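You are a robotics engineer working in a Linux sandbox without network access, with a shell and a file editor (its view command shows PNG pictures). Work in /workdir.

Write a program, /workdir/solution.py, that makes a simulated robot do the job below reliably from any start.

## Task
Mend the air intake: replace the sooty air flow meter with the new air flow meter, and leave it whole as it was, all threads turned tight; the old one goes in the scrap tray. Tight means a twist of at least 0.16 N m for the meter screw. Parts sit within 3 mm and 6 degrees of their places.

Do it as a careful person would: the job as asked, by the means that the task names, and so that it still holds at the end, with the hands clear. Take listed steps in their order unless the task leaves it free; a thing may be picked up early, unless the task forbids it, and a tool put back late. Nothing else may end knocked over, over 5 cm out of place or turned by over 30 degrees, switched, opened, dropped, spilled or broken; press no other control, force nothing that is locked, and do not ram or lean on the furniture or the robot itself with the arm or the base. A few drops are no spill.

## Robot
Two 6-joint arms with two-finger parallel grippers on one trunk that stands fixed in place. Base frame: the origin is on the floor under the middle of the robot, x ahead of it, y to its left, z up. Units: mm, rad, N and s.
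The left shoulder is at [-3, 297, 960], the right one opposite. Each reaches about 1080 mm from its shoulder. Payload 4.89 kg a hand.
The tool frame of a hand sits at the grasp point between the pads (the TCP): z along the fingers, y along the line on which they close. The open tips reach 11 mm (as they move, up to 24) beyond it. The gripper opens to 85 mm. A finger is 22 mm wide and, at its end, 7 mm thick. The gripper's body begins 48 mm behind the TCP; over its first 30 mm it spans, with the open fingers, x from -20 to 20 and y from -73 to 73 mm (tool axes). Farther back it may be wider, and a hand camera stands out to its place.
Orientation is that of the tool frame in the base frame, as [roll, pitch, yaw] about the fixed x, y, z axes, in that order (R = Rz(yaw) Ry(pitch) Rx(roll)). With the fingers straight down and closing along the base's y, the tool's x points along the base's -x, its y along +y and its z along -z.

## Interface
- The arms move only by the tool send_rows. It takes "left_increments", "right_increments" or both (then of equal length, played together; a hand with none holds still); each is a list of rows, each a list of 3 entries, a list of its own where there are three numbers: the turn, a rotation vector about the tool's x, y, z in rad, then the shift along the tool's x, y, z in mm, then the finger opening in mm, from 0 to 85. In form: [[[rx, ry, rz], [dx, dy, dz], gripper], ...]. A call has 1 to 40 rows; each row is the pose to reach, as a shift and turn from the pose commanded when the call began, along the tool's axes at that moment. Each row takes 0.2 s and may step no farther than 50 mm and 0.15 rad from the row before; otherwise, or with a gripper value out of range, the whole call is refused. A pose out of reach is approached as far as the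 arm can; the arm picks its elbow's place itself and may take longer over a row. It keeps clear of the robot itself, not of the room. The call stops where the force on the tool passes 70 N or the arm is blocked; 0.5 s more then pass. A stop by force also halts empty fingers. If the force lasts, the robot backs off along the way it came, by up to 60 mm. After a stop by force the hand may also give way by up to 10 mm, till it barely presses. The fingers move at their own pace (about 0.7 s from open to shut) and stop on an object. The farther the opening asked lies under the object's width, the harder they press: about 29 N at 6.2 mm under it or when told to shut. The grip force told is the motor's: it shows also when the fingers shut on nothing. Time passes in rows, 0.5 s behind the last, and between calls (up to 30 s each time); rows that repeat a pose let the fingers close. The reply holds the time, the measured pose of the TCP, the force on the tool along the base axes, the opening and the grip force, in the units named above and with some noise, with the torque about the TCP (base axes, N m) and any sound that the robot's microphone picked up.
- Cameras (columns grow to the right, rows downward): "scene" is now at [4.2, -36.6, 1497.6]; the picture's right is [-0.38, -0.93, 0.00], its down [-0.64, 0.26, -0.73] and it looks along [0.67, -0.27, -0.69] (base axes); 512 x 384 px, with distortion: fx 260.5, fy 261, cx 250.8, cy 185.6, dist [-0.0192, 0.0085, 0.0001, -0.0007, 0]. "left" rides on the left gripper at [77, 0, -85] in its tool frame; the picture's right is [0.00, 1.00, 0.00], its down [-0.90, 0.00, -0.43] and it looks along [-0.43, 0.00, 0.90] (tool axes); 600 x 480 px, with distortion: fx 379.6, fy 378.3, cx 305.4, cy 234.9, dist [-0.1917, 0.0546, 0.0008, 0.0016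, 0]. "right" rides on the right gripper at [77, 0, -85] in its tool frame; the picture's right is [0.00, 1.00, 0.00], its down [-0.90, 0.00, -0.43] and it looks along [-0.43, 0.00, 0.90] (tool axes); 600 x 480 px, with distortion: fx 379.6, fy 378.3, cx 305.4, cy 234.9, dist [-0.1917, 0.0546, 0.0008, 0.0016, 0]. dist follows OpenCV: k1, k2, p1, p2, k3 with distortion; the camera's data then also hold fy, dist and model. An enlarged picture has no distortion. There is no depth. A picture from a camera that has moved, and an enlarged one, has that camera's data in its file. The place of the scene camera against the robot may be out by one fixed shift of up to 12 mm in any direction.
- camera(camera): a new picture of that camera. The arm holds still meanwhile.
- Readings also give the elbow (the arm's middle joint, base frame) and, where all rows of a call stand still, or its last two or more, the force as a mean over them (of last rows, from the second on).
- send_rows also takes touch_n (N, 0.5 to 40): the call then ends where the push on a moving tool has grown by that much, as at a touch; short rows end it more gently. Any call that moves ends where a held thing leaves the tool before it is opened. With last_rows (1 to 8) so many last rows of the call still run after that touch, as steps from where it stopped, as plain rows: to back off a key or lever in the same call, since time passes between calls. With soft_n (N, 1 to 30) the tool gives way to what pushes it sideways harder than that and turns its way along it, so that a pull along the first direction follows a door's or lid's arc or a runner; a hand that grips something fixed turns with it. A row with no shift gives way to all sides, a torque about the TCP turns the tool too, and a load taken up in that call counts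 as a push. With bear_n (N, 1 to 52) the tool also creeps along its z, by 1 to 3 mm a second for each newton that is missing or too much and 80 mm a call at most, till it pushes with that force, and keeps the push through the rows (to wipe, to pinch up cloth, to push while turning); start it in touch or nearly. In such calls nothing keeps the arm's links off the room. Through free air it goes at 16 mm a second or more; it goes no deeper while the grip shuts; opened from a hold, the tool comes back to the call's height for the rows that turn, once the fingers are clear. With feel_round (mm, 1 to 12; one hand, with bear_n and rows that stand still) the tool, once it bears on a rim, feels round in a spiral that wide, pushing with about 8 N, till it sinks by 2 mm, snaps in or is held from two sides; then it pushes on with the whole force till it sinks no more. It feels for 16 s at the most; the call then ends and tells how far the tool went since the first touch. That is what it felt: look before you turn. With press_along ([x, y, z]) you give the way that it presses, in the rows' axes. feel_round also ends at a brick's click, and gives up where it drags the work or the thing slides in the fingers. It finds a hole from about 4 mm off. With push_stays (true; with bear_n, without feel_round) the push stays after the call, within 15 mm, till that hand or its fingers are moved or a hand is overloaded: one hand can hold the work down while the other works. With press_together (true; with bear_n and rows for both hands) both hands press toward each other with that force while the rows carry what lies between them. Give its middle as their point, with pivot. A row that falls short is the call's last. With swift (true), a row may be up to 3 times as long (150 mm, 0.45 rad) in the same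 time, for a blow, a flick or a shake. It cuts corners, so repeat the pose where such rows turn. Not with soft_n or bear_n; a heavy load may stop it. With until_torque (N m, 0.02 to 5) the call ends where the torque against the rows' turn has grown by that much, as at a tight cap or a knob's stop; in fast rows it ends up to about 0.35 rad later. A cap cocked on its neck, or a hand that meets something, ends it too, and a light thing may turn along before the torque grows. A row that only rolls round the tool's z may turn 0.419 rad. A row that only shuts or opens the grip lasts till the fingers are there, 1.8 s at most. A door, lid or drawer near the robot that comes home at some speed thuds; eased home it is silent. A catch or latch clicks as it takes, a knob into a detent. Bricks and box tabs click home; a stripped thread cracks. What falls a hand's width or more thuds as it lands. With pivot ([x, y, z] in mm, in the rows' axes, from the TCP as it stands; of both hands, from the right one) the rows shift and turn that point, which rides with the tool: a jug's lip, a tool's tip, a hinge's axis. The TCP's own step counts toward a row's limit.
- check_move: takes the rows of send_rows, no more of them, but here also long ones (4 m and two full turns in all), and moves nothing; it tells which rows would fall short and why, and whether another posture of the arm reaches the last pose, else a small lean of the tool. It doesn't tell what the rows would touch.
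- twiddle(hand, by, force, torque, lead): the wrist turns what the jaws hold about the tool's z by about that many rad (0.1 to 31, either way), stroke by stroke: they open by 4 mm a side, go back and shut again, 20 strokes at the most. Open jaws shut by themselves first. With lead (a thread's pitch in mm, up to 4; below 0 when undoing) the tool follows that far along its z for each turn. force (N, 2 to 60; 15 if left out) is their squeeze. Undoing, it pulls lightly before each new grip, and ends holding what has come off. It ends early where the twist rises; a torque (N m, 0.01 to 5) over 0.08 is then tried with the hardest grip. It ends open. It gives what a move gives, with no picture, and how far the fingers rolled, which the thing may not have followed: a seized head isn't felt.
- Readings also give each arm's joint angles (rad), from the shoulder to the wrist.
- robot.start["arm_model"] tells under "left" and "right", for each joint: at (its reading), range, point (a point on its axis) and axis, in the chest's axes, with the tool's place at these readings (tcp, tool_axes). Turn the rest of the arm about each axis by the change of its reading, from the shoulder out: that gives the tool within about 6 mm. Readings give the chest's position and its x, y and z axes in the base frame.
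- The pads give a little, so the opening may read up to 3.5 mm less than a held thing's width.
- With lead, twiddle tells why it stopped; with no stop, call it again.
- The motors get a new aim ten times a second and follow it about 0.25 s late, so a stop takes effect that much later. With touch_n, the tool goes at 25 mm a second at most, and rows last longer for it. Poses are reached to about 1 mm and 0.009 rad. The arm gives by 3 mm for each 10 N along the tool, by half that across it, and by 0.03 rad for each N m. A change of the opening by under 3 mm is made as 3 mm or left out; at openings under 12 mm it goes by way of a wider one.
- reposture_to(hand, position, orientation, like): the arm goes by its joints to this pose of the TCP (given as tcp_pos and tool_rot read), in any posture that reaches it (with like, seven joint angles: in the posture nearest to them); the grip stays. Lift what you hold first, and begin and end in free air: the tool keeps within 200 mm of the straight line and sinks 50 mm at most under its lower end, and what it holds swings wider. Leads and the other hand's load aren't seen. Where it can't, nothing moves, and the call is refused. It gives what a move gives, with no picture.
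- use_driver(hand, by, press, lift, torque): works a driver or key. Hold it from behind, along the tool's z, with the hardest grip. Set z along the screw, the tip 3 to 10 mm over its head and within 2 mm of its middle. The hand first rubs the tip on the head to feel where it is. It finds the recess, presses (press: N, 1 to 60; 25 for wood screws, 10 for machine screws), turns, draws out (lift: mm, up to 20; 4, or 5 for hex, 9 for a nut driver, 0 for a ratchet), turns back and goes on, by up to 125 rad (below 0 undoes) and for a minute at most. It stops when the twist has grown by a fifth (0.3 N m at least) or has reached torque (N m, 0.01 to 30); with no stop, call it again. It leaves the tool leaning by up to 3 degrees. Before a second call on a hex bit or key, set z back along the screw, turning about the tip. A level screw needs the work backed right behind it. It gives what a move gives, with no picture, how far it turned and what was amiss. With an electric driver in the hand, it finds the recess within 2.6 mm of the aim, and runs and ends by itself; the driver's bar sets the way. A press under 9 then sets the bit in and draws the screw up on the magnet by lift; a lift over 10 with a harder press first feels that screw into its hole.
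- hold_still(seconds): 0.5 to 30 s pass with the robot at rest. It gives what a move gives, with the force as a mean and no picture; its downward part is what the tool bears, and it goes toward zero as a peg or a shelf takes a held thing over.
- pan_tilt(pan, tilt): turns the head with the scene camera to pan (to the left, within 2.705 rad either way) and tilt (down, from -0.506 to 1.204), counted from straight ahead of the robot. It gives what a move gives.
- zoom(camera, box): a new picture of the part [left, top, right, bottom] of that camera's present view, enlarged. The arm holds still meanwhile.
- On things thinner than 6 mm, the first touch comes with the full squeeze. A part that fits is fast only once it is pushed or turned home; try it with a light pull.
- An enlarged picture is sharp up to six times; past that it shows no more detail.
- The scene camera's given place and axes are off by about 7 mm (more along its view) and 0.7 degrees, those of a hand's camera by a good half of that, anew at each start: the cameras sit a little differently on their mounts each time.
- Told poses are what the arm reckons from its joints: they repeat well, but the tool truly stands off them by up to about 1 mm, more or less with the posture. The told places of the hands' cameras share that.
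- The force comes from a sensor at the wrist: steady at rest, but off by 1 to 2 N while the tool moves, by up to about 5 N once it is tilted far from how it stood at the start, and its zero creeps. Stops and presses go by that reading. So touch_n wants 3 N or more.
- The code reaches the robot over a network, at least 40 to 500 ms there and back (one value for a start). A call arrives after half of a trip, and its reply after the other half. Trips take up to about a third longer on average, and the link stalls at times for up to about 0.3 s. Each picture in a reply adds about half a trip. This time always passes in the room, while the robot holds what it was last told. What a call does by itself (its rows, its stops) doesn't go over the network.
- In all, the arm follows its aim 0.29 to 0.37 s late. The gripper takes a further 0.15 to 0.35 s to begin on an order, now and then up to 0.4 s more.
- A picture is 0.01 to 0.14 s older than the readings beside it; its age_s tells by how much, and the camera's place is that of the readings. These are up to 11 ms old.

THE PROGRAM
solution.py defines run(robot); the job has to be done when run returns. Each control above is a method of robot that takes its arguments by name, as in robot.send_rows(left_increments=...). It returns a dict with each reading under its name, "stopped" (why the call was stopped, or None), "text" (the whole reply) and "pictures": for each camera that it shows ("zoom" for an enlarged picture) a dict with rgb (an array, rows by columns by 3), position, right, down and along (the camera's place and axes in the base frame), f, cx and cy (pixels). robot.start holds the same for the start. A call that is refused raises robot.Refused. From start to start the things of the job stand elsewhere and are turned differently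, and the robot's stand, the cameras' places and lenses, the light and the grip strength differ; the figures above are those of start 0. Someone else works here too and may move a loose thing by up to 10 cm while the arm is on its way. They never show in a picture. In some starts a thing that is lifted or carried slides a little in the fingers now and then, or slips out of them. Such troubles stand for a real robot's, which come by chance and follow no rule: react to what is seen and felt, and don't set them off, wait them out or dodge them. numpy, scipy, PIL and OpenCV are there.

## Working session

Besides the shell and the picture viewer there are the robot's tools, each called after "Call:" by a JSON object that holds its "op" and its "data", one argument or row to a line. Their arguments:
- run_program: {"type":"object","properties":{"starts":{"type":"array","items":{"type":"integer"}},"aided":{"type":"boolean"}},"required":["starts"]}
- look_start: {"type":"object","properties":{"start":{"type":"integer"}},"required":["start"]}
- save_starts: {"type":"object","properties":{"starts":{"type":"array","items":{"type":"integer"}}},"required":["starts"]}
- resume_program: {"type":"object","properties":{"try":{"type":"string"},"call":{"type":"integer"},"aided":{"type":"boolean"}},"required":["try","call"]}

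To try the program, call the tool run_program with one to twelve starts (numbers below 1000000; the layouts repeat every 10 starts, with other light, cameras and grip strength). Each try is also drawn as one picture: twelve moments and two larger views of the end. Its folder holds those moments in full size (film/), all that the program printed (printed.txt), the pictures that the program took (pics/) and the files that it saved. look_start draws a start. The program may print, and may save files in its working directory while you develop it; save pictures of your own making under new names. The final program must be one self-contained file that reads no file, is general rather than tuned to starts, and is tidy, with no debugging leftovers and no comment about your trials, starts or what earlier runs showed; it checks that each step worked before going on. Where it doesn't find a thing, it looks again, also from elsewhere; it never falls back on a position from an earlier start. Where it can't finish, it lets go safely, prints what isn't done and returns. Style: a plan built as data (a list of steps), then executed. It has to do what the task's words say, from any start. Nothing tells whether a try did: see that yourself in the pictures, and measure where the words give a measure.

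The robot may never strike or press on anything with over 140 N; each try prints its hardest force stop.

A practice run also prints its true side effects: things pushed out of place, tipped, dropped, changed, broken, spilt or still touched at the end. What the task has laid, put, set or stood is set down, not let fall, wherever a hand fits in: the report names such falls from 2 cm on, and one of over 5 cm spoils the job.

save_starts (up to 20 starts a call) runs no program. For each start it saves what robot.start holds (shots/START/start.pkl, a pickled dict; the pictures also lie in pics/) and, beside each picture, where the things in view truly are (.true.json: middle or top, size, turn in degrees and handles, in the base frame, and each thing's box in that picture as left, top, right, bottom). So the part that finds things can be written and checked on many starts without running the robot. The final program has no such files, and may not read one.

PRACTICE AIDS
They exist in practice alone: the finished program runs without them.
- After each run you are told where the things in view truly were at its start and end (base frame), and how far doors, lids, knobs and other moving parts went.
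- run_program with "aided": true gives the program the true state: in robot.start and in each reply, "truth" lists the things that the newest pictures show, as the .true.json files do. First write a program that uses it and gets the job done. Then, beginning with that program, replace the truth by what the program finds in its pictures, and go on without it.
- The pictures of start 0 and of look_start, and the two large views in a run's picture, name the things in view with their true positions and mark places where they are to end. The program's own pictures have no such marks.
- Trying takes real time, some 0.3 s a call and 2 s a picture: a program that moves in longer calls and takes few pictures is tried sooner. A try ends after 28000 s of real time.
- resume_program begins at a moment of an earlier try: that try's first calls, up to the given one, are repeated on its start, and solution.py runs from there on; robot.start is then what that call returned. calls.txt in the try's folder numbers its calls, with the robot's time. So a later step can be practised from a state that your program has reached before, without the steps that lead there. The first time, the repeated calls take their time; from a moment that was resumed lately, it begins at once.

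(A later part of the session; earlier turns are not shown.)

```bash
cd /workdir/dev; cat p60_job.py
```

```text
# ---------------------------------------------------------------- the job

def lean_of(tool):
    return math.pi - tool.tilt


def spun(pose, count):
    """A pose turned about the upright through its origin in so many even steps."""
    return [Pose(pose.p, rz(2 * math.pi * k / count) @ pose.R) for k in range(count)]


class Job:
    """The steps of the job. Each looks at how things stand, so it can be begun again after a trouble."""

    def __init__(self, robot):
        self.room = Room()
        self.left, self.right = Arm(robot, "left"), Arm(robot, "right")
        self.sight = Sight(robot, self.room, self.right)
        self.depot = self.left_post = self.driver_yaw = None
        self.heads = [None, None]

    # ---- taking and letting go

    def fits_hand(self, tool, opening, name, least=2.0):
        """The least gap on the way in along the fingers, and out upwards; None if it is too small."""
        poses = [tool, tool.backed(20.0), tool.backed(55.0), tool.moved(25.0 * UP), tool.moved(65.0 * UP)]
        gap = self.room.hand_gap(tool, opening - 12.0, (name,))
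        for pose in poses:
            if gap > least:
                gap = min(gap, self.room.clearance(self.right, pose, opening, (name,), loaded=False))
        if gap <= least:
            return None
        return gap if self.right.chain.posture(tool.moved(95.0 * UP)) is not None else min(gap, 3.0)

    def awkward(self, tool):
        """A cost for leaning fingers and past failures, and a small one for a far reach and a camera on the far side."""
        wrist = flat(tool.backed(240.0).p - self.right.base)
        cost = lean_of(tool) ** 2 + 0.5 * self.room.failures_near(tool)
        return cost + max(0.0, np.linalg.norm(wrist) - 600.0) / 2000.0 + 0.02 * (tool.R[:, 0] @ unit(wrist))

    def best_place(self, name, in_hand, width, targets, steepest=1.3):
        """Of some poses for a held thing, the one that the hand reaches best, with its cost."""
        best = (math.inf, None)
        tools = [(target, target @ in_hand.inverse()) for target in targets]
        for cost, target, tool in sorted(((self.awkward(tool), target, tool) for target, tool in tools
                                          if lean_of(tool) < steepest), key=lambda t: t[0]):
            if cost + 0.15 > best[0]:
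                break
            gap = self.fits_hand(tool, width + 14.0, name)
            if gap is not None and cost + 1.5 / gap < best[0]:
                best = (cost + 1.5 / gap, target)
        return best

    def choose_grasp(self, name, pose, *wishes, steepest=1.3):
        """The grasp on a thing at a pose that serves best to bring it to another. A wish is some
        grasps and some such poses; the first wish that can be met counts."""
        for grasps, targets in wishes:
            best = (math.inf, None)
            for cost, grasp in sorted(((grasp.cost + self.awkward(pose @ grasp.tool), grasp) for grasp in grasps
                                       if lean_of(pose @ grasp.tool) < 1.0), key=lambda option: option[0]):
                gap = self.fits_hand(pose @ grasp.tool, grasp.width + 14.0, name) if cost < best[0] else None
                if gap is not None and cost + 1.5 / gap < best[0]:
                    cost += 1.5 / gap + self.best_place(name, grasp.tool.inverse(), grasp.width, targets, steepest)[0]
                    best = (cost, grasp) if cost < best[0] else best
            if best[1]:
                return best[1]
        raise Cramped(f"the hand cannot get at the {name}")

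    def roomier(self, name):
        """Shifts along the bench that give a lying thing more room, the best first."""
        points = self.room[name](skin(KINDS[name].parts, 7.0))
        points[:, 2] = np.maximum(points[:, 2], self.sight.level + 22.0)
        middle = points.mean(axis=0)

        def gap(shift):
            return self.room.gap(np.c_[points + shift, np.zeros(len(points))], (name, "bench"))

        shifts = [length * heading(yaw) for yaw in np.radians(np.arange(0, 360, 15)) for length in (22.0, 45.0)]
        shifts = [shift for shift in shifts if min(gap(s * shift) for s in (0.2, 0.45, 0.7, 1.0)) > min(gap(0.0), 0.0) - 1.5
                  and self.sight.inside_edges(middle + shift) > min(self.sight.inside_edges(middle), 70.0)]
        return sorted(shifts, key=lambda shift: -min(gap(shift), 40.0) - shift @ unit(flat(self.right.base - middle)) / 3)

    def choose_push(self, name):
        """The tool poses at the start and the end of a push with shut fingers that gives a thing more room."""
        arm, room, thing = self.right, self.room, self.room.things[name]
        points, finger = thing.pose(skin(KINDS[name].seen, 7.0)), np.vstack(hand_balls(0.0)[:2])[:, :3]
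        middle, shifts = points.mean(axis=0), self.roomier(name)
        heights = np.arange(max(points[:, 2].min(), self.sight.level) + 5.0, points[:, 2].max() - 4.0, 6.0)[:5]
        for some, aside in itertools.product((shifts[:10], shifts[10:]), (0.0, 14.0, -14.0)):
            for shift, height, lean, swing in itertools.product(some, heights, (0.0, 0.4, 0.8), (0, 0.7, -0.7, 1.5, -1.5)):
                way, axes = unit(shift), facing(yaw_of(middle - arm.base) + swing, lean)
                tips = at_height(middle, height + 11.0 * math.sin(lean)) + aside * np.cross(UP, way)
                start = Pose(tips, axes).backed(finger_reach(0.0))
                fingers = np.vstack([start(finger) + z * UP for z in (0.0, 10.0, 20.0)])
                near = thing.distance(fingers - np.arange(0.0, 110.0, 2.0)[:, None, None] * way).min(axis=1) < 4.0
                start = start.moved(-2.0 * np.argmin(near) * way)
                path = [start.moved(s * (shift + 4.0 * way) + z * UP) for z in (0.0, 30.0, 70.0) for s in (0.0, 0.5, 1.0)]
                if near[:3].all() and not room.failures_near(start) \
                        and all(room.clearance(arm, tool, 0.0, (name,)) > 1.5 for tool in path):
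                    return start, path[2]
        raise Trouble(f"the hand can neither take nor push the {name}")

    def nudge(self, name):
        """Push a lying thing along the bench with shut fingers, to where it has more room."""
        arm, room = self.right, self.room
        start, end = self.choose_push(name)
        room.failures.append(start)
        room.travel(arm, start.moved(70.0 * UP), 0.0)
        if arm.feel(start, 6.0, 5.0) < 2.0:
            arm.feel(end, 8.0, 4.0)
            room.put(name, room[name].moved(flat(arm.tool.p - start.p)))
            arm.go(arm.aim.moved(3.0 * unit(start.p - end.p)))
        arm.go(arm.aim.moved(70.0 * UP), step=15.0)
        arm.grip(50.0)

    def take(self, name, grasp):
        """Close the right hand on a thing."""
        arm, tool = self.right, self.room[name] @ grasp.tool
        self.room.travel(arm, tool.backed(55.0), grasp.width + 14.0)
        if not self.seated(name) and not self.sight.still_there(name):
            raise Trouble(f"the {name} is no longer where it was")
        if arm.feel(tool, 6.0, 5.0) > 2.0:
            self.room.failures.append(tool)
            raise Trouble(f"the fingers met something on the way to the {name}")
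        miss = (tool.inverse() @ arm.tool).p
        width = arm.grip(0.0)
        if not grasp.width - 4.0 < width < grasp.width + 4.0:
            arm.grip(grasp.width + 14.0)
            raise Trouble(f"the fingers closed to {width} mm, not on the {name}")
        arm.load = Load(name, KINDS[name].parts, grasp.tool.inverse().moved(-miss * [1, 0, 1]), width)
        self.room.remove(name)
        self.sight.lost.pop(name, None)

    def lift(self, force=15.0):
        """Lift the load well clear of any hole; a driver that slides meanwhile is lifted so much more."""
        arm, load = self.right, self.right.load
        floor = (arm.tool @ load.in_hand).p[2]
        if arm.feel(arm.aim.moved(85.0 * UP), force, 5.0) > 20.0:
            raise Trouble(f"the {load.name} does not come free")
        if load.shows_handle:
            self.sight.follow_driver()
            short = floor + 85.0 - (arm.tool @ load.in_hand).p[2]
            if short > 8.0:
                arm.feel(arm.aim.moved(short * UP), force, 5.0)

    def tool_for(self, pose):
        """The tool pose that brings the right hand's load to a pose."""
        return pose @ self.right.load.in_hand.inverse()

    def place_for_load(self, targets, steepest=1.3):
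        load = self.right.load
        return self.best_place(load.name, load.in_hand, load.width, targets, steepest)[1]

    def let_go(self, back=55.0):
        arm = self.right
        load, arm.load = arm.load, None
        self.room.put(load.name, arm.tool @ load.in_hand, load.parts)
        arm.grip(load.width + 14.0)
        arm.go(arm.aim.backed(back), step=12.0)

    def bring_over(self, name, places, height):
        """Bring the load that high over the best of some places on a standing thing, which may
        have been moved. Returns the place, or None if the hand reaches none as it holds the load."""
        for fresh in (False, True):
            place = self.place_for_load(places())
            if place is None:
                return None
            tools = [self.tool_for(place.moved(h * UP)) for h in np.arange(height, 0.0, -10.0)]
            self.room.travel(self.right, next(tool for tool in tools if self.right.chain.posture(tool) is not None))
            if fresh or self.sight.still_stands(name):
                return place
            self.sight.find_standing(name)

    def inspect_load(self):
        """Measure how the driver or a meter sits in the fingers, against the bare bench."""
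        arm, load = self.right, self.right.load
        stand, is_driver = self.room["stand"].p, load.name == "driver"
        for spot in self.sight.free_spots(45.0 if is_driver else 70.0, (self.depot.p + stand) / 2 if self.depot else stand)[:20]:
            for swing in np.radians([0, 45, -45, 90, -90, 135, -135, 180]):
                axes = rz(swing) @ arm.aim.R
                ray, height = axes @ (load.in_hand.p - CAMERA_AT), 45.0 if is_driver else 90.0
                tool = Pose(at_height(spot + ray * height / min(ray[2], -60.0), spot[2] + height) - axes @ load.in_hand.p, axes)
                if self.room.clearance(arm, tool) > 20.0:
                    self.room.travel(arm, tool)
                    return self.sight.inspect_driver() if is_driver else self.sight.inspect_meter()
        raise Trouble(f"there is no bare place over which to look at the {load.name}")

    def lower(self, place, early=12.0):
        """Lower the load till it rests, about at a pose, and let it go."""
        arm = self.right
        if arm.feel(self.tool_for(place.moved(-8.0 * UP)), 5.0, 2.5) > 8.0 + early:
            raise Trouble(f"the {arm.load.name} met something on its way down")
        if not arm.stopped and arm.force[2] < 2.0:
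            raise Trouble(f"there is nothing under the {arm.load.name}")
        self.let_go()

    def handy_places(self, name):
        """Sets of poses for a thing in the open, those first from which a meter is best stood upright."""
        base, stand = self.right.base, self.room["stand"].p
        spots = self.sight.free_spots(80.0, stand + 160.0 * unit(flat(base - stand)))[:12:4]
        if name == "driver":
            yield [pose for spot in spots for pose in lying_drivers(spot)]
            return
        for rests, facing_base in ((RESTS[:1], 0.3), (RESTS[:3], 0.3), (RESTS, -1.0)):
            yield [pose for spot in spots for pose in lying_meters(spot, rests)
                   if pose.R[:, 2] @ unit(flat(base - spot)) > facing_base]

    def grasp_for(self, name, grasps, targets, steepest=1.3):
        """A grasp with which a thing can be brought to one of some poses, or else into the open."""
        moving = DRIVER_GRASPS if name == "driver" else METER_GRASPS
        handy = [(moving, places) for places in self.handy_places(name)]
        try:
            return self.choose_grasp(name, self.room[name], (grasps, targets), steepest=steepest)
        except Cramped:
            return self.choose_grasp(name, self.room[name], *handy)

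    def pick_up(self, name, grasps, targets, steepest=1.3):
        """Take a thing and lift it; one that the fingers cannot get round is pushed to where it has more room."""
        try:
            self.take(name, self.grasp_for(name, grasps, targets, steepest))
        except Cramped:
            if not self.seated(name):
                self.nudge(name)
            raise
        self.lift(30.0 if self.in_bore(self.right.tool @ self.right.load.in_hand) else 15.0)

    def lay_handier(self):
        """Lay the held thing down in the open, to take it anew."""
        name = self.right.load.name
        for places in self.handy_places(name):
            place = self.place_for_load(places)
            if place:
                self.room.travel(self.right, self.tool_for(place.moved(35.0 * UP)))
                return self.lower(place, 30.0)
        raise Trouble(f"there is no room to lay the {name} down")

    def lose(self, name, pose):
        """Note that a thing has slipped out; a meter over the intake's bore has most likely sunk into it."""
        self.room.remove(name)
        self.sight.lost[name] = pose
        if name.endswith("meter") and self.in_bore(pose):
            self.room.put(name, self.room["intake"].moved(5.0 * UP))

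    def recover(self):
        """After a trouble: let things settle, and get the right hand out of any narrow place."""
        arm = self.right
        arm.rest(1.5)
        if not arm.load and arm.opening == 0.0:
            arm.grip(min(85.0, arm.width + 14.0))
        if self.room.clearance(arm, arm.tool, q=arm.q) > 15.0:
            return
        if not arm.load:
            arm.feel(arm.aim.backed(45.0), 25.0, 5.0)
        elif arm.feel(arm.aim.moved(60.0 * UP), 35.0, 5.0) > 15.0 and arm.stopped:
            self.let_go()

    def set_down(self):
        """Set whatever the right hand holds, but for the driver, down on bare bench."""
        arm = self.right
        if arm.load and arm.load.name != "driver":
            for spot in self.sight.free_spots(70.0, arm.tool.p)[:1]:
                self.room.travel(arm, Pose(spot + 130.0 * UP, facing(yaw_of(spot - arm.base))))
            self.release(arm)

    def release(self, arm):
        """Lower a hand till it touches, and open it."""
        arm.feel(Pose(at_height(arm.aim.p, self.sight.level), arm.aim.R), 5.0, 5.0)
        arm.load = None
        arm.grip(50.0)
        arm.feel(arm.aim.moved(100.0 * UP), 20.0, 5.0)

    def clear_hands(self):
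        for arm in (self.right, self.left):
            if arm.load:
                self.release(arm)
        self.sight.park(self.right)
        self.park_left()

    # ---- the first look

    def survey(self):
        self.park_left()
        self.sight.survey()

    def calibrate(self):
        self.sight.calibrate()

    def find_seat(self):
        self.heads = self.sight.find_seat()

    # ---- the meters

    def stand_places(self):
        return [pose for hole in self.room["stand"](STAND_HOLES) for pose in spun(Pose(hole), 24)]

    def in_bore(self, meter):
        off = meter.p - self.room["intake"].p
        return np.linalg.norm(flat(off)) < 3.0 and off[2] < PROBE + 25.0

    def seated(self, name):
        return name in self.room and self.in_bore(self.room[name])

    def stand_new_meter(self):
        """Stand the new meter upright in a hole of the meter stand."""
        arm, name = self.right, "new meter"
        for _ in range(5):
            if arm.load:
                self.lay_handier()
            if self.sight.in_stand(self.sight.find_near(name)):
                return
            self.pick_up(name, HEAD_GRASPS, self.stand_places())
            place = self.bring_over("stand", self.stand_places, PROBE + 26.0)
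            if place and abs(arm.width - arm.load.width) < 1.5:
                self.lower(place, 4.0)
        raise Trouble("the new meter does not stand in the stand")

    def tray_places(self):
        return lying_meters(self.room["tray"](TRAY_FLOOR * UP))

    def press_home(self, name):
        """Press with shut fingers on the meter in the intake; their height tells whether it is home."""
        arm, seat = self.right, self.room["intake"]
        tool = Pose(seat((HEAD_TOP + finger_reach(0.0)) * UP), facing(yaw_of(seat.p - arm.base)))
        self.room.travel(arm, tool.moved(50.0 * UP), 0.0)
        arm.feel(tool.moved(-14.0 * UP), 6.0, 4.0)
        if -4.0 < arm.tool.p[2] - tool.p[2] < 25.0:
            arm.send([(np.zeros(3), np.zeros(3))] * 10, bear_n=30.0)
        high = arm.tool.p[2] - tool.p[2]
        arm.move(tool.moved(50.0 * UP), step=12.0)
        arm.grip(50.0)
        if not -4.0 < high < 25.0:
            self.room.remove(name)
            self.sight.lost[name] = seat
        if abs(high) > 2.5:
            raise Trouble(f"the {name} does not sit in the intake")
        self.room.put(name, seat)

    def scrap_old_meter(self):
        """Pull the old meter out and lay it in the scrap tray."""
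        arm, name = self.right, "old meter"
        for _ in range(4):
            if not arm.load:
                if self.sight.tray_holds_meter() and name not in self.sight.lost and not self.seated(name):
                    return
                if not self.seated(name):
                    self.sight.find_near(name)
                elif self.room[name].p[2] > self.room["intake"].p[2] + 1.0:
                    self.press_home(name)
                self.pick_up(name, HEAD_GRASPS if self.seated(name) else METER_GRASPS, self.tray_places())
            place = self.bring_over("tray", self.tray_places, 50.0)
            if place:
                self.lower(place, 20.0)
            else:
                self.lay_handier()
        raise Trouble("the old meter does not lie in the tray")

    def fit_new_meter(self):
        """Take the new meter, with the screws in its ears, from the stand and push it home in the intake."""
        arm, name, seat = self.right, "new meter", self.room["intake"]
        if not self.seated(name):
            if arm.load:
                self.inspect_load()
            else:
                self.stand_new_meter()
                upright = [grasp for grasp in HEAD_GRASPS if grasp.width > 35.0 and lean_of(grasp.tool) < 0.1]
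                self.take(name, self.choose_grasp(name, self.room[name], (upright, [seat])))
                self.lift()
            self.room.travel(arm, self.tool_for(seat.moved((PROBE + 30.0) * UP)))
            if arm.feel(self.tool_for(seat.moved((PROBE - 14.0) * UP)), 6.0, 2.0) > 3.0:
                raise Trouble("the new meter does not go into the intake")
            arm.feel(self.tool_for(seat.moved(-9.0 * UP)), 35.0, 2.0)
            self.let_go()
        self.press_home(name)
        self.heads = [self.sight.see_screw(seat, k) for k in range(2)]
        if any(head is None for head in self.heads):
            raise Trouble("a screw is missing from the new meter")
```

```bash
cd /workdir/dev; cat p62_driver.py p64_screws.py p90_plan.py; sed -n 1,25p old2/p62_driver.py
```

```text
    # ---- the driver: the rack is reached only with leaning fingers, so the left hand takes it in between

    def choose_depot(self):
        """Choose where the left hand is to hold the driver by its blade: over bare bench beside the work,
        well inside the bench's edges."""
        left, stand = self.left, self.room["stand"].p
        aside = stand + 240.0 * unit(flat(stand - self.room["intake"].p))
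        options = []
        for spot in self.sight.free_spots(70.0, aside, 35.0):
            over = [Pose(spot + 170.0 * UP, facing(yaw)) for yaw in (-1.5, 0.0, 1.5)]
            cramped = max(0.0, 70.0 - min(self.room.clearance(self.right, tool, 40.0, ("left arm",)) for tool in over))
            cost = np.linalg.norm(spot - aside) / 400.0 + (cramped - min(self.sight.inside_edges(spot), 240.0)) / 150.0
            for yaw in np.radians([-45, -60, -75, -90, -30]) if np.linalg.norm(spot - stand) > 210.0 else ():
                depot, axes = Pose(spot + 65.0 * UP, rz(yaw - math.pi / 2)), facing(yaw, math.radians(65))
                tool = Pose(depot(37.0 * UP) - 8.0 * axes[:, 2], axes)
                q = left.chain.posture(tool)
                if q is not None and self.room.clearance(left, tool, 40.0, ("left arm",)) > 18.0:
                    slack = np.minimum(q - left.chain.range[:, 0], left.chain.range[:, 1] - q).min()
                    options.append((cost - min(slack, 0.45), depot, tool))
        if not options:
            raise Trouble("there is no room to pass the driver from hand to hand")
        _, self.depot, self.left_post = min(options, key=lambda option: option[0])

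    def move_left(self, goal, opening=40.0):
        self.room.remove("left arm")
        try:
            self.room.travel(self.left, goal, opening)
        finally:
            self.room.put_arm(self.left)

    def park_left(self):
        self.move_left(self.sight.parking(self.left))

    def ready_left(self):
        """Bring the open left hand to its post."""
        if np.linalg.norm(self.left.tool.p - self.left_post.p) > 3.0:
            if np.linalg.norm(flat(self.right.tool.p - self.depot.p)) < 330.0:
                self.sight.park(self.right)
            self.move_left(self.left_post)
        if self.left.width < 35.0:
            self.left.grip(40.0)
            self.room.put_arm(self.left)

    def align_driver(self, place):
        """Bring the driver to a pose close by, however it has slid in the fingers on the way."""
        self.sight.follow_driver()
        self.room.travel(self.right, self.tool_for(place))

    def pass_driver(self, then=None):
        """Pass the driver from the right hand to the left, turned so that a given grasp can follow.
        Returns False if the hands cannot meet as it is held."""
        left, right = self.left, self.right
        if not right.load.shows_handle:
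            return False
        self.ready_left()
        places = spun(self.depot, 6)
        if then:
            places = [place for place in places if self.fits_hand(place @ then.tool, then.width + 14.0, "driver")
                      and self.awkward(place @ then.tool) < lean_of(then.tool) ** 2 + 0.06] or places
        place = self.place_for_load(places, 1.7) or self.place_for_load(spun(self.depot, 6), 1.7)
        if place is None:
            return False
        self.room.travel(right, self.tool_for(place.moved(85.0 * UP)))
        self.align_driver(place.moved(65.0 * UP))
        if right.feel(self.tool_for(place), 6.0, 5.0) > 2.0:
            raise Trouble("the driver met the left fingers")
        if not 3.5 < left.grip(0.0) < 8.0:
            left.grip(40.0)
            raise Trouble("the left fingers did not close on the driver's blade")
        left.load = Load("driver", DRIVER, left.tool.inverse() @ place, left.width)
        self.room.put_arm(left)
        self.let_go()
        return True

    def take_from_left(self, grasp):
        self.take("driver", grasp)
        self.left.load = None
        self.left.grip(40.0)
        self.room.put_arm(self.left)
        self.lift()

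    def pick_up_driver(self):
        """Find the driver and lift it with the right hand; the left makes way for one that lies on the bench."""
        pose = self.sight.find_loose("driver")
        self.driver_yaw = pose.yaw if self.driver_yaw is None else self.driver_yaw
        handle, left_arm = pose(HANDLE_MIDDLE * UP), self.room.things["left arm"]
        if handle[2] < self.sight.level + 50.0 and left_arm.distance(handle + np.outer([0, 90, 180], UP)).min() < 200.0:
            self.sight.park(self.right)
            self.park_left()
        self.pick_up("driver", RACK_GRASPS if pose.tilt < 0.5 else LYING_GRASPS, spun(self.depot, 6), 1.7)

    def fetch_driver(self, then=None):
        """Get the driver into the left hand, from wherever it is."""
        if self.left.load:
            self.left.rest()
            return
        for _ in range(3):
            if not self.right.load:
                self.pick_up_driver()
            if self.pass_driver(then):
                return
            self.lay_handier()
        raise Trouble("the driver cannot be passed to the left hand")

    def wield_driver(self):
        """Get the driver into the right hand, along its fingers."""
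        arm = self.right
        if arm.load and arm.load.shows_handle:
            self.inspect_load()
            if drives_well(arm.load.in_hand, arm.width) and arm.load.in_hand.p[2] < 110.0:
                return
        self.fetch_driver()
        pose = self.sight.find_near("driver")
        grasps = [grasp for grasp in driver_grasps([0.0]) if grasp.cost == 0.0]
        grasps = [grasp for grasp in grasps if abs((pose @ grasp.tool).R[:, 1] @ self.depot.R[:, 1]) > 0.85]
        self.take_from_left(self.choose_grasp("driver", pose, (grasps, [pose])))
        self.inspect_load()

    def rack_place(self):
        return Pose(self.room["rack"]((RACK_TOP - RACK_DEPTH) * UP), rz(self.driver_yaw))

    def return_driver(self):
        """Stand the driver in its rack, turned as it was."""
        if self.driver_yaw is None:
            return
        if "rack" not in self.room:
            self.sight.find_standing("rack")
        for _ in range(3):
            home = self.rack_place()
            if not self.right.load and not self.left.load:
                pose = self.sight.find_near("driver")
                if pose.tilt < 0.1 and np.linalg.norm(pose.p - home.p) < 6.0:
                    return
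            self.fetch_driver(self.choose_grasp("driver", home, (RACK_GRASPS, [home])))
            self.sight.find_standing("rack")
            pose = self.sight.find_near("driver")
            self.take_from_left(self.choose_grasp("driver", pose, *((RACK_GRASPS, spun(self.rack_place(), n)) for n in (1, 12))))
            place = self.bring_over("rack", lambda: [self.rack_place()], RACK_DEPTH + 35.0) \
                or self.bring_over("rack", lambda: spun(self.rack_place(), 12), RACK_DEPTH + 35.0)
            if place:
                self.align_driver(place.moved((RACK_DEPTH + 16.0) * UP))
                self.lower(place, 14.0)
        raise Trouble("the driver does not stand in its rack")

    # ---- the screws

    def over_screw(self, head, sense, height):
        """The upright tool pose with the driver's tip over a screw, wound up for a stroke."""
        arm = self.right
        tool = Pose(head + 110.0 * UP, facing(yaw_of(head - arm.base)))
        q = arm.chain.posture(tool)
        axes = tool.R @ rz(-sense * STROKE / 2 - arm.chain.roll_sign * q[5])
        return Pose(head + height * UP - axes @ arm.load.in_hand.p, axes)

    def roll_rows(self, angles, start=Pose(np.zeros(3))):
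        """Rows that roll the tool about the driver's tip, from a pose given in the tool's axes."""
        tip = self.right.load.in_hand.p
        poses = [start @ Pose(tip - rz(angle) @ tip, rz(angle)) for angle in angles]
        return [(turn_of(pose.R), pose.p) for pose in poses]

    def stroke(self, head, angle, rows, torque):
        """Press the driver's tip into a screw and turn it; notes and returns how high the head then stands."""
        arm = self.right
        shift = (head + 1.0 * UP - (arm.aim @ arm.load.in_hand).p) @ arm.aim.R
        angles = np.r_[0.0, 0.0, np.linspace(0.0, angle, rows + 1), angle, angle]
        arm.send(self.roll_rows(angles, Pose(shift)), bear_n=10.0, until_torque=torque)
        head[2] = (arm.tool @ arm.load.in_hand).p[2] + RECESS
        return head[2] - self.room["intake"].p[2]

    def wind_back(self, sense):
        """Draw the driver out of the recess, set it upright, turn it back for the next stroke and look at it."""
        arm = self.right
        angle = -sense * STROKE / 2 - arm.roll
        angles = np.linspace(0.0, angle, math.ceil(abs(angle) / 0.4) + 1)
        tip, upright = arm.load.in_hand.p, turn(np.cross(UP, -UP @ arm.aim.R))
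        arm.send(self.roll_rows([0.0], Pose(-6.0 * UP)) + self.roll_rows([0.0], Pose(-12.0 * UP))
                 + self.roll_rows(angles, Pose(tip - upright @ tip - 12.0 * UP, upright)))
        self.check_driver()

    def check_driver(self):
        if not (self.sight.follow_driver() and drives_well(self.right.load.in_hand, self.right.width)):
            raise Trouble("the driver has shifted in the fingers")

    def draw_out(self):
        """Ease the twist, under which the tip would stick, and lift the driver off the screw."""
        arm = self.right
        for _ in range(3):
            for _ in range(6):
                if arm.load and abs(arm.moment[2]) > 0.09:
                    arm.send(self.roll_rows([-math.copysign(0.03, arm.moment[2])] * 3))
            if arm.feel(arm.aim.moved(30.0 * UP), 22.0, 3.0) < 20.0:
                return
        raise Trouble("the driver sticks in the screw")

    def set_driver(self, k, sense):
        """Bring the driver's tip close over a screw in the intake; returns the place of its head."""
        if self.heads[k] is None:
            self.heads[k] = self.sight.see_screw(self.room["intake"], k)
        if self.heads[k] is None:
            raise Trouble("the screw is not to be seen")
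        self.wield_driver()
        self.room.travel(self.right, self.over_screw(self.heads[k], sense, 35.0))
        self.check_driver()
        self.right.go(self.over_screw(self.heads[k], sense, 5.0), step=8.0)
        return self.heads[k]

    def undo_screw(self, k):
        """Turn a screw of the old meter till it rises no more."""
        arm = self.right
        head, heights = self.set_driver(k, -1), []
        try:
            while len(heights) < 16:
                heights.append(self.stroke(head, -STROKE, 12, 0.55))
                high, stays = heights[-1] > SCREW_FREE - 2.5, len(heights) > 2 and heights[-1] - heights[-2] < 0.25
                if high and (arm.stopped or len(heights) > 8 and (stays or heights[-1] - heights[0] > 4.0)):
                    return
                if high and stays and abs(heights[-1] - heights[-3]) < 0.4:
                    return
                if arm.stopped or heights[-1] < max(heights + [SCREW_TIGHT]) - 2.5:
                    break
                if stays and len(heights) > 3 and heights[-1] - heights[-4] < 0.3:
                    break
                self.wind_back(-1)
            self.heads[k] = None
            raise Trouble("the driver does not turn the screw out")
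        finally:
            self.draw_out()

    def take_screw(self, head, k):
        """Lift a loose screw out of an ear of the old meter; returns whether it came."""
        arm, outward = self.right, math.copysign(1.0, EARS[k][0])
        grasp = grasp_at([3.5 * outward, 0, -7.3], -UP, [0, -outward, 0], SCREW_HEAD)
        tool = Pose(head, self.room["intake"].R) @ grasp.tool
        self.room.travel(arm, tool.backed(25.0), 20.0)
        if arm.feel(tool, 5.0, 2.0) > 1.5:
            raise Trouble("the fingers met something on the way to the screw")
        miss = (tool.inverse() @ arm.tool).p
        if abs(arm.grip(0.0) - SCREW_HEAD) > 2.0:
            raise Trouble("the fingers did not close on the screw's head")
        arm.load = Load("screw", SCREW, grasp.tool.inverse().moved(-miss * [1, 0, 1]), arm.width)
        if arm.feel(arm.aim.moved(25.0 * UP), 15.0, 2.5) < 6.0:
            return True
        arm.load = None
        arm.grip(20.0)
        arm.go(arm.aim.backed(30.0), step=8.0)
        return False

    def insert_screw(self, meter, k):
        """Stand the held screw in an ear of a meter; it can only be off its place along the pads."""
        arm = self.right
        places = [Pose(meter(EARS[k] + SCREW_LENGTH * UP), rz(meter.yaw + swing)) for swing in (0.0, 0.15, -0.15, 0.3, -0.3)]
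        tools = [tool for tool in map(self.tool_for, places) if arm.chain.posture(tool) is not None]
        if not tools:
            raise Trouble("the hand does not reach the ear")
        self.room.travel(arm, tools[0].moved(25.0 * UP))
        for along in (0.0, 1.2, -1.2, 2.4, -2.4):
            tool = tools[0] @ Pose([along, 0.0, 0.0])
            arm.go(tool.moved(10.0 * UP), step=8.0)
            if arm.feel(tool, 3.0, 1.0) < 3.5:
                arm.load = None
                arm.grip(20.0)
                return arm.go(arm.aim.backed(30.0), step=8.0)
            arm.go(arm.aim.moved(4.0 * UP), step=4.0)
        raise Trouble("the screw does not go into the ear")

    def move_screw(self, k):
        """Move a loose screw from its ear of the old meter to the same ear of the new one."""
        arm = self.right
        for _ in range(3):
            if arm.load and arm.load.name == "screw":
                self.sight.find_near("new meter")
            else:
                self.fetch_driver()
                self.stand_new_meter()
                head = self.heads[k] = self.sight.see_screw(self.room["intake"], k)
                if head is None:
                    break
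                if not self.take_screw(head, k):
                    self.undo_screw(k)
                    continue
            self.insert_screw(self.room["new meter"], k)
            break
        if self.sight.see_screw(self.room["new meter"], k) is None:
            raise Trouble("the screw does not stand in the new meter's ear")

    def drive_screw(self, k):
        """Turn a screw of the new meter down, and then tight."""
        arm = self.right
        head = self.set_driver(k, 1)
        heights = [head[2] - self.room["intake"].p[2]]
        try:
            while len(heights) < 18:
                heights.append(self.stroke(head, STROKE, 14 if heights[-1] > SCREW_TIGHT + 2.6 else 35, 0.14))
                if heights[-1] < min(heights[-2], SCREW_FREE) - 3.5:
                    break
                if (arm.stopped or arm.moment[2] > 0.08) and self.tighten():
                    if heights[-1] < SCREW_TIGHT + 2.8:
                        return
                    break
                if len(heights) > 5 and abs(heights[-1] - heights[-5]) < 0.4:
                    break
                self.wind_back(1)
            self.heads[k] = None
            raise Trouble("the driver does not turn the screw down")
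        finally:
            self.draw_out()

    def tighten(self):
        """Turn on in small steps till the twist is well over what is asked; gives up if it stays low."""
        arm, twists = self.right, []
        while arm.roll < 2.97 and (len(twists) < 5 or twists[-1] > 0.08):
            arm.send(self.roll_rows([0.025 if twists and twists[-1] > 0.12 else 0.05] * 4), bear_n=10.0)
            twists.append(arm.moment[2])
            if twists[-1] > 2.0 * TIGHT or sum(twists[-4:]) > 4 * 1.5 * TIGHT:
                return True
        return False


# ---------------------------------------------------------------- the plan

ATTEMPTS = 10
PLAN = [
    ("look over the bench", Job.survey),
    ("calibrate the hand's camera", Job.calibrate),
    ("find the old meter in the intake", Job.find_seat),
    ("stand the new meter in the meter stand", Job.stand_new_meter),
    ("choose where to pass the driver", Job.choose_depot),
    ("bring the left hand there", Job.ready_left),
    ("fetch the driver", Job.fetch_driver),
    ("undo the first screw", Job.undo_screw, 0),
    ("undo the second screw", Job.undo_screw, 1),
    ("move the first screw to the new meter", Job.move_screw, 0),
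    ("move the second screw to the new meter", Job.move_screw, 1),
    ("lay the old meter in the scrap tray", Job.scrap_old_meter),
    ("push the new meter home", Job.fit_new_meter),
    ("drive the first screw tight", Job.drive_screw, 0),
    ("drive the second screw tight", Job.drive_screw, 1),
    ("stand the driver in its rack", Job.return_driver),
    ("take the hands clear", Job.clear_hands),
]
GIVE_UP = [("set down what is held", Job.set_down)] + PLAN[-2:]


def carry_out(job, title, step, *arguments):
    """Do one step, again after a trouble; returns whether it worked."""
    for attempt in range(ATTEMPTS):
        try:
            if attempt:
                job.recover()
            step(job, *arguments)
            return True
        except Exception as trouble:
            print(f"{title}: {trouble}")
            if isinstance(trouble, Slipped):
                job.lose(trouble.name, trouble.pose)
    return False


def run(robot):
    job = Job(robot)
    for number, step in enumerate(PLAN):
        if not carry_out(job, *step):
            tidied = [step for step in GIVE_UP if carry_out(job, *step)]
            print("Not done: " + "; ".join(step[0] for step in PLAN[number:] if step not in tidied) + ".")
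            return
    print("Done.")

    # ---- the driver: the rack is reached only with leaning fingers, so the left hand takes it in between

    def choose_depot(self):
        """Choose where the left hand is to hold the driver by its blade: over bare bench beside the work."""
        left, stand = self.left, self.room["stand"].p
        aside = stand + 240.0 * unit(flat(stand - self.room["intake"].p))
        options = []
        for spot in [s for s in self.sight.free_spots(70.0, aside) if np.linalg.norm(s - stand) > 215.0][:12]:
            for yaw in np.radians([-45, -60, -75, -90, -30]):
                depot, axes = Pose(spot + 65.0 * UP, rz(yaw - math.pi / 2)), facing(yaw, math.radians(65))
                tool = Pose(depot(37.0 * UP) - 8.0 * axes[:, 2], axes)
                q = left.chain.posture(tool)
                if q is not None and self.room.clearance(left, tool, 40.0, ("left arm",)) > 18.0 \
                        and self.right.chain.posture(Pose(depot(180.0 * UP), facing(0.0))) is not None:
                    slack = np.minimum(q - left.chain.range[:, 0], left.chain.range[:, 1] - q).min()
                    options.append((np.linalg.norm(spot - aside) / 300.0 - min(slack, 0.45), depot, tool))
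        if not options:
            raise Trouble("there is no room to pass the driver from hand to hand")
        _, self.depot, self.left_post = min(options, key=lambda option: option[0])

    def move_left(self, goal, opening=40.0):
        self.room.remove("left arm")
        try:
            self.room.travel(self.left, goal, opening)
```

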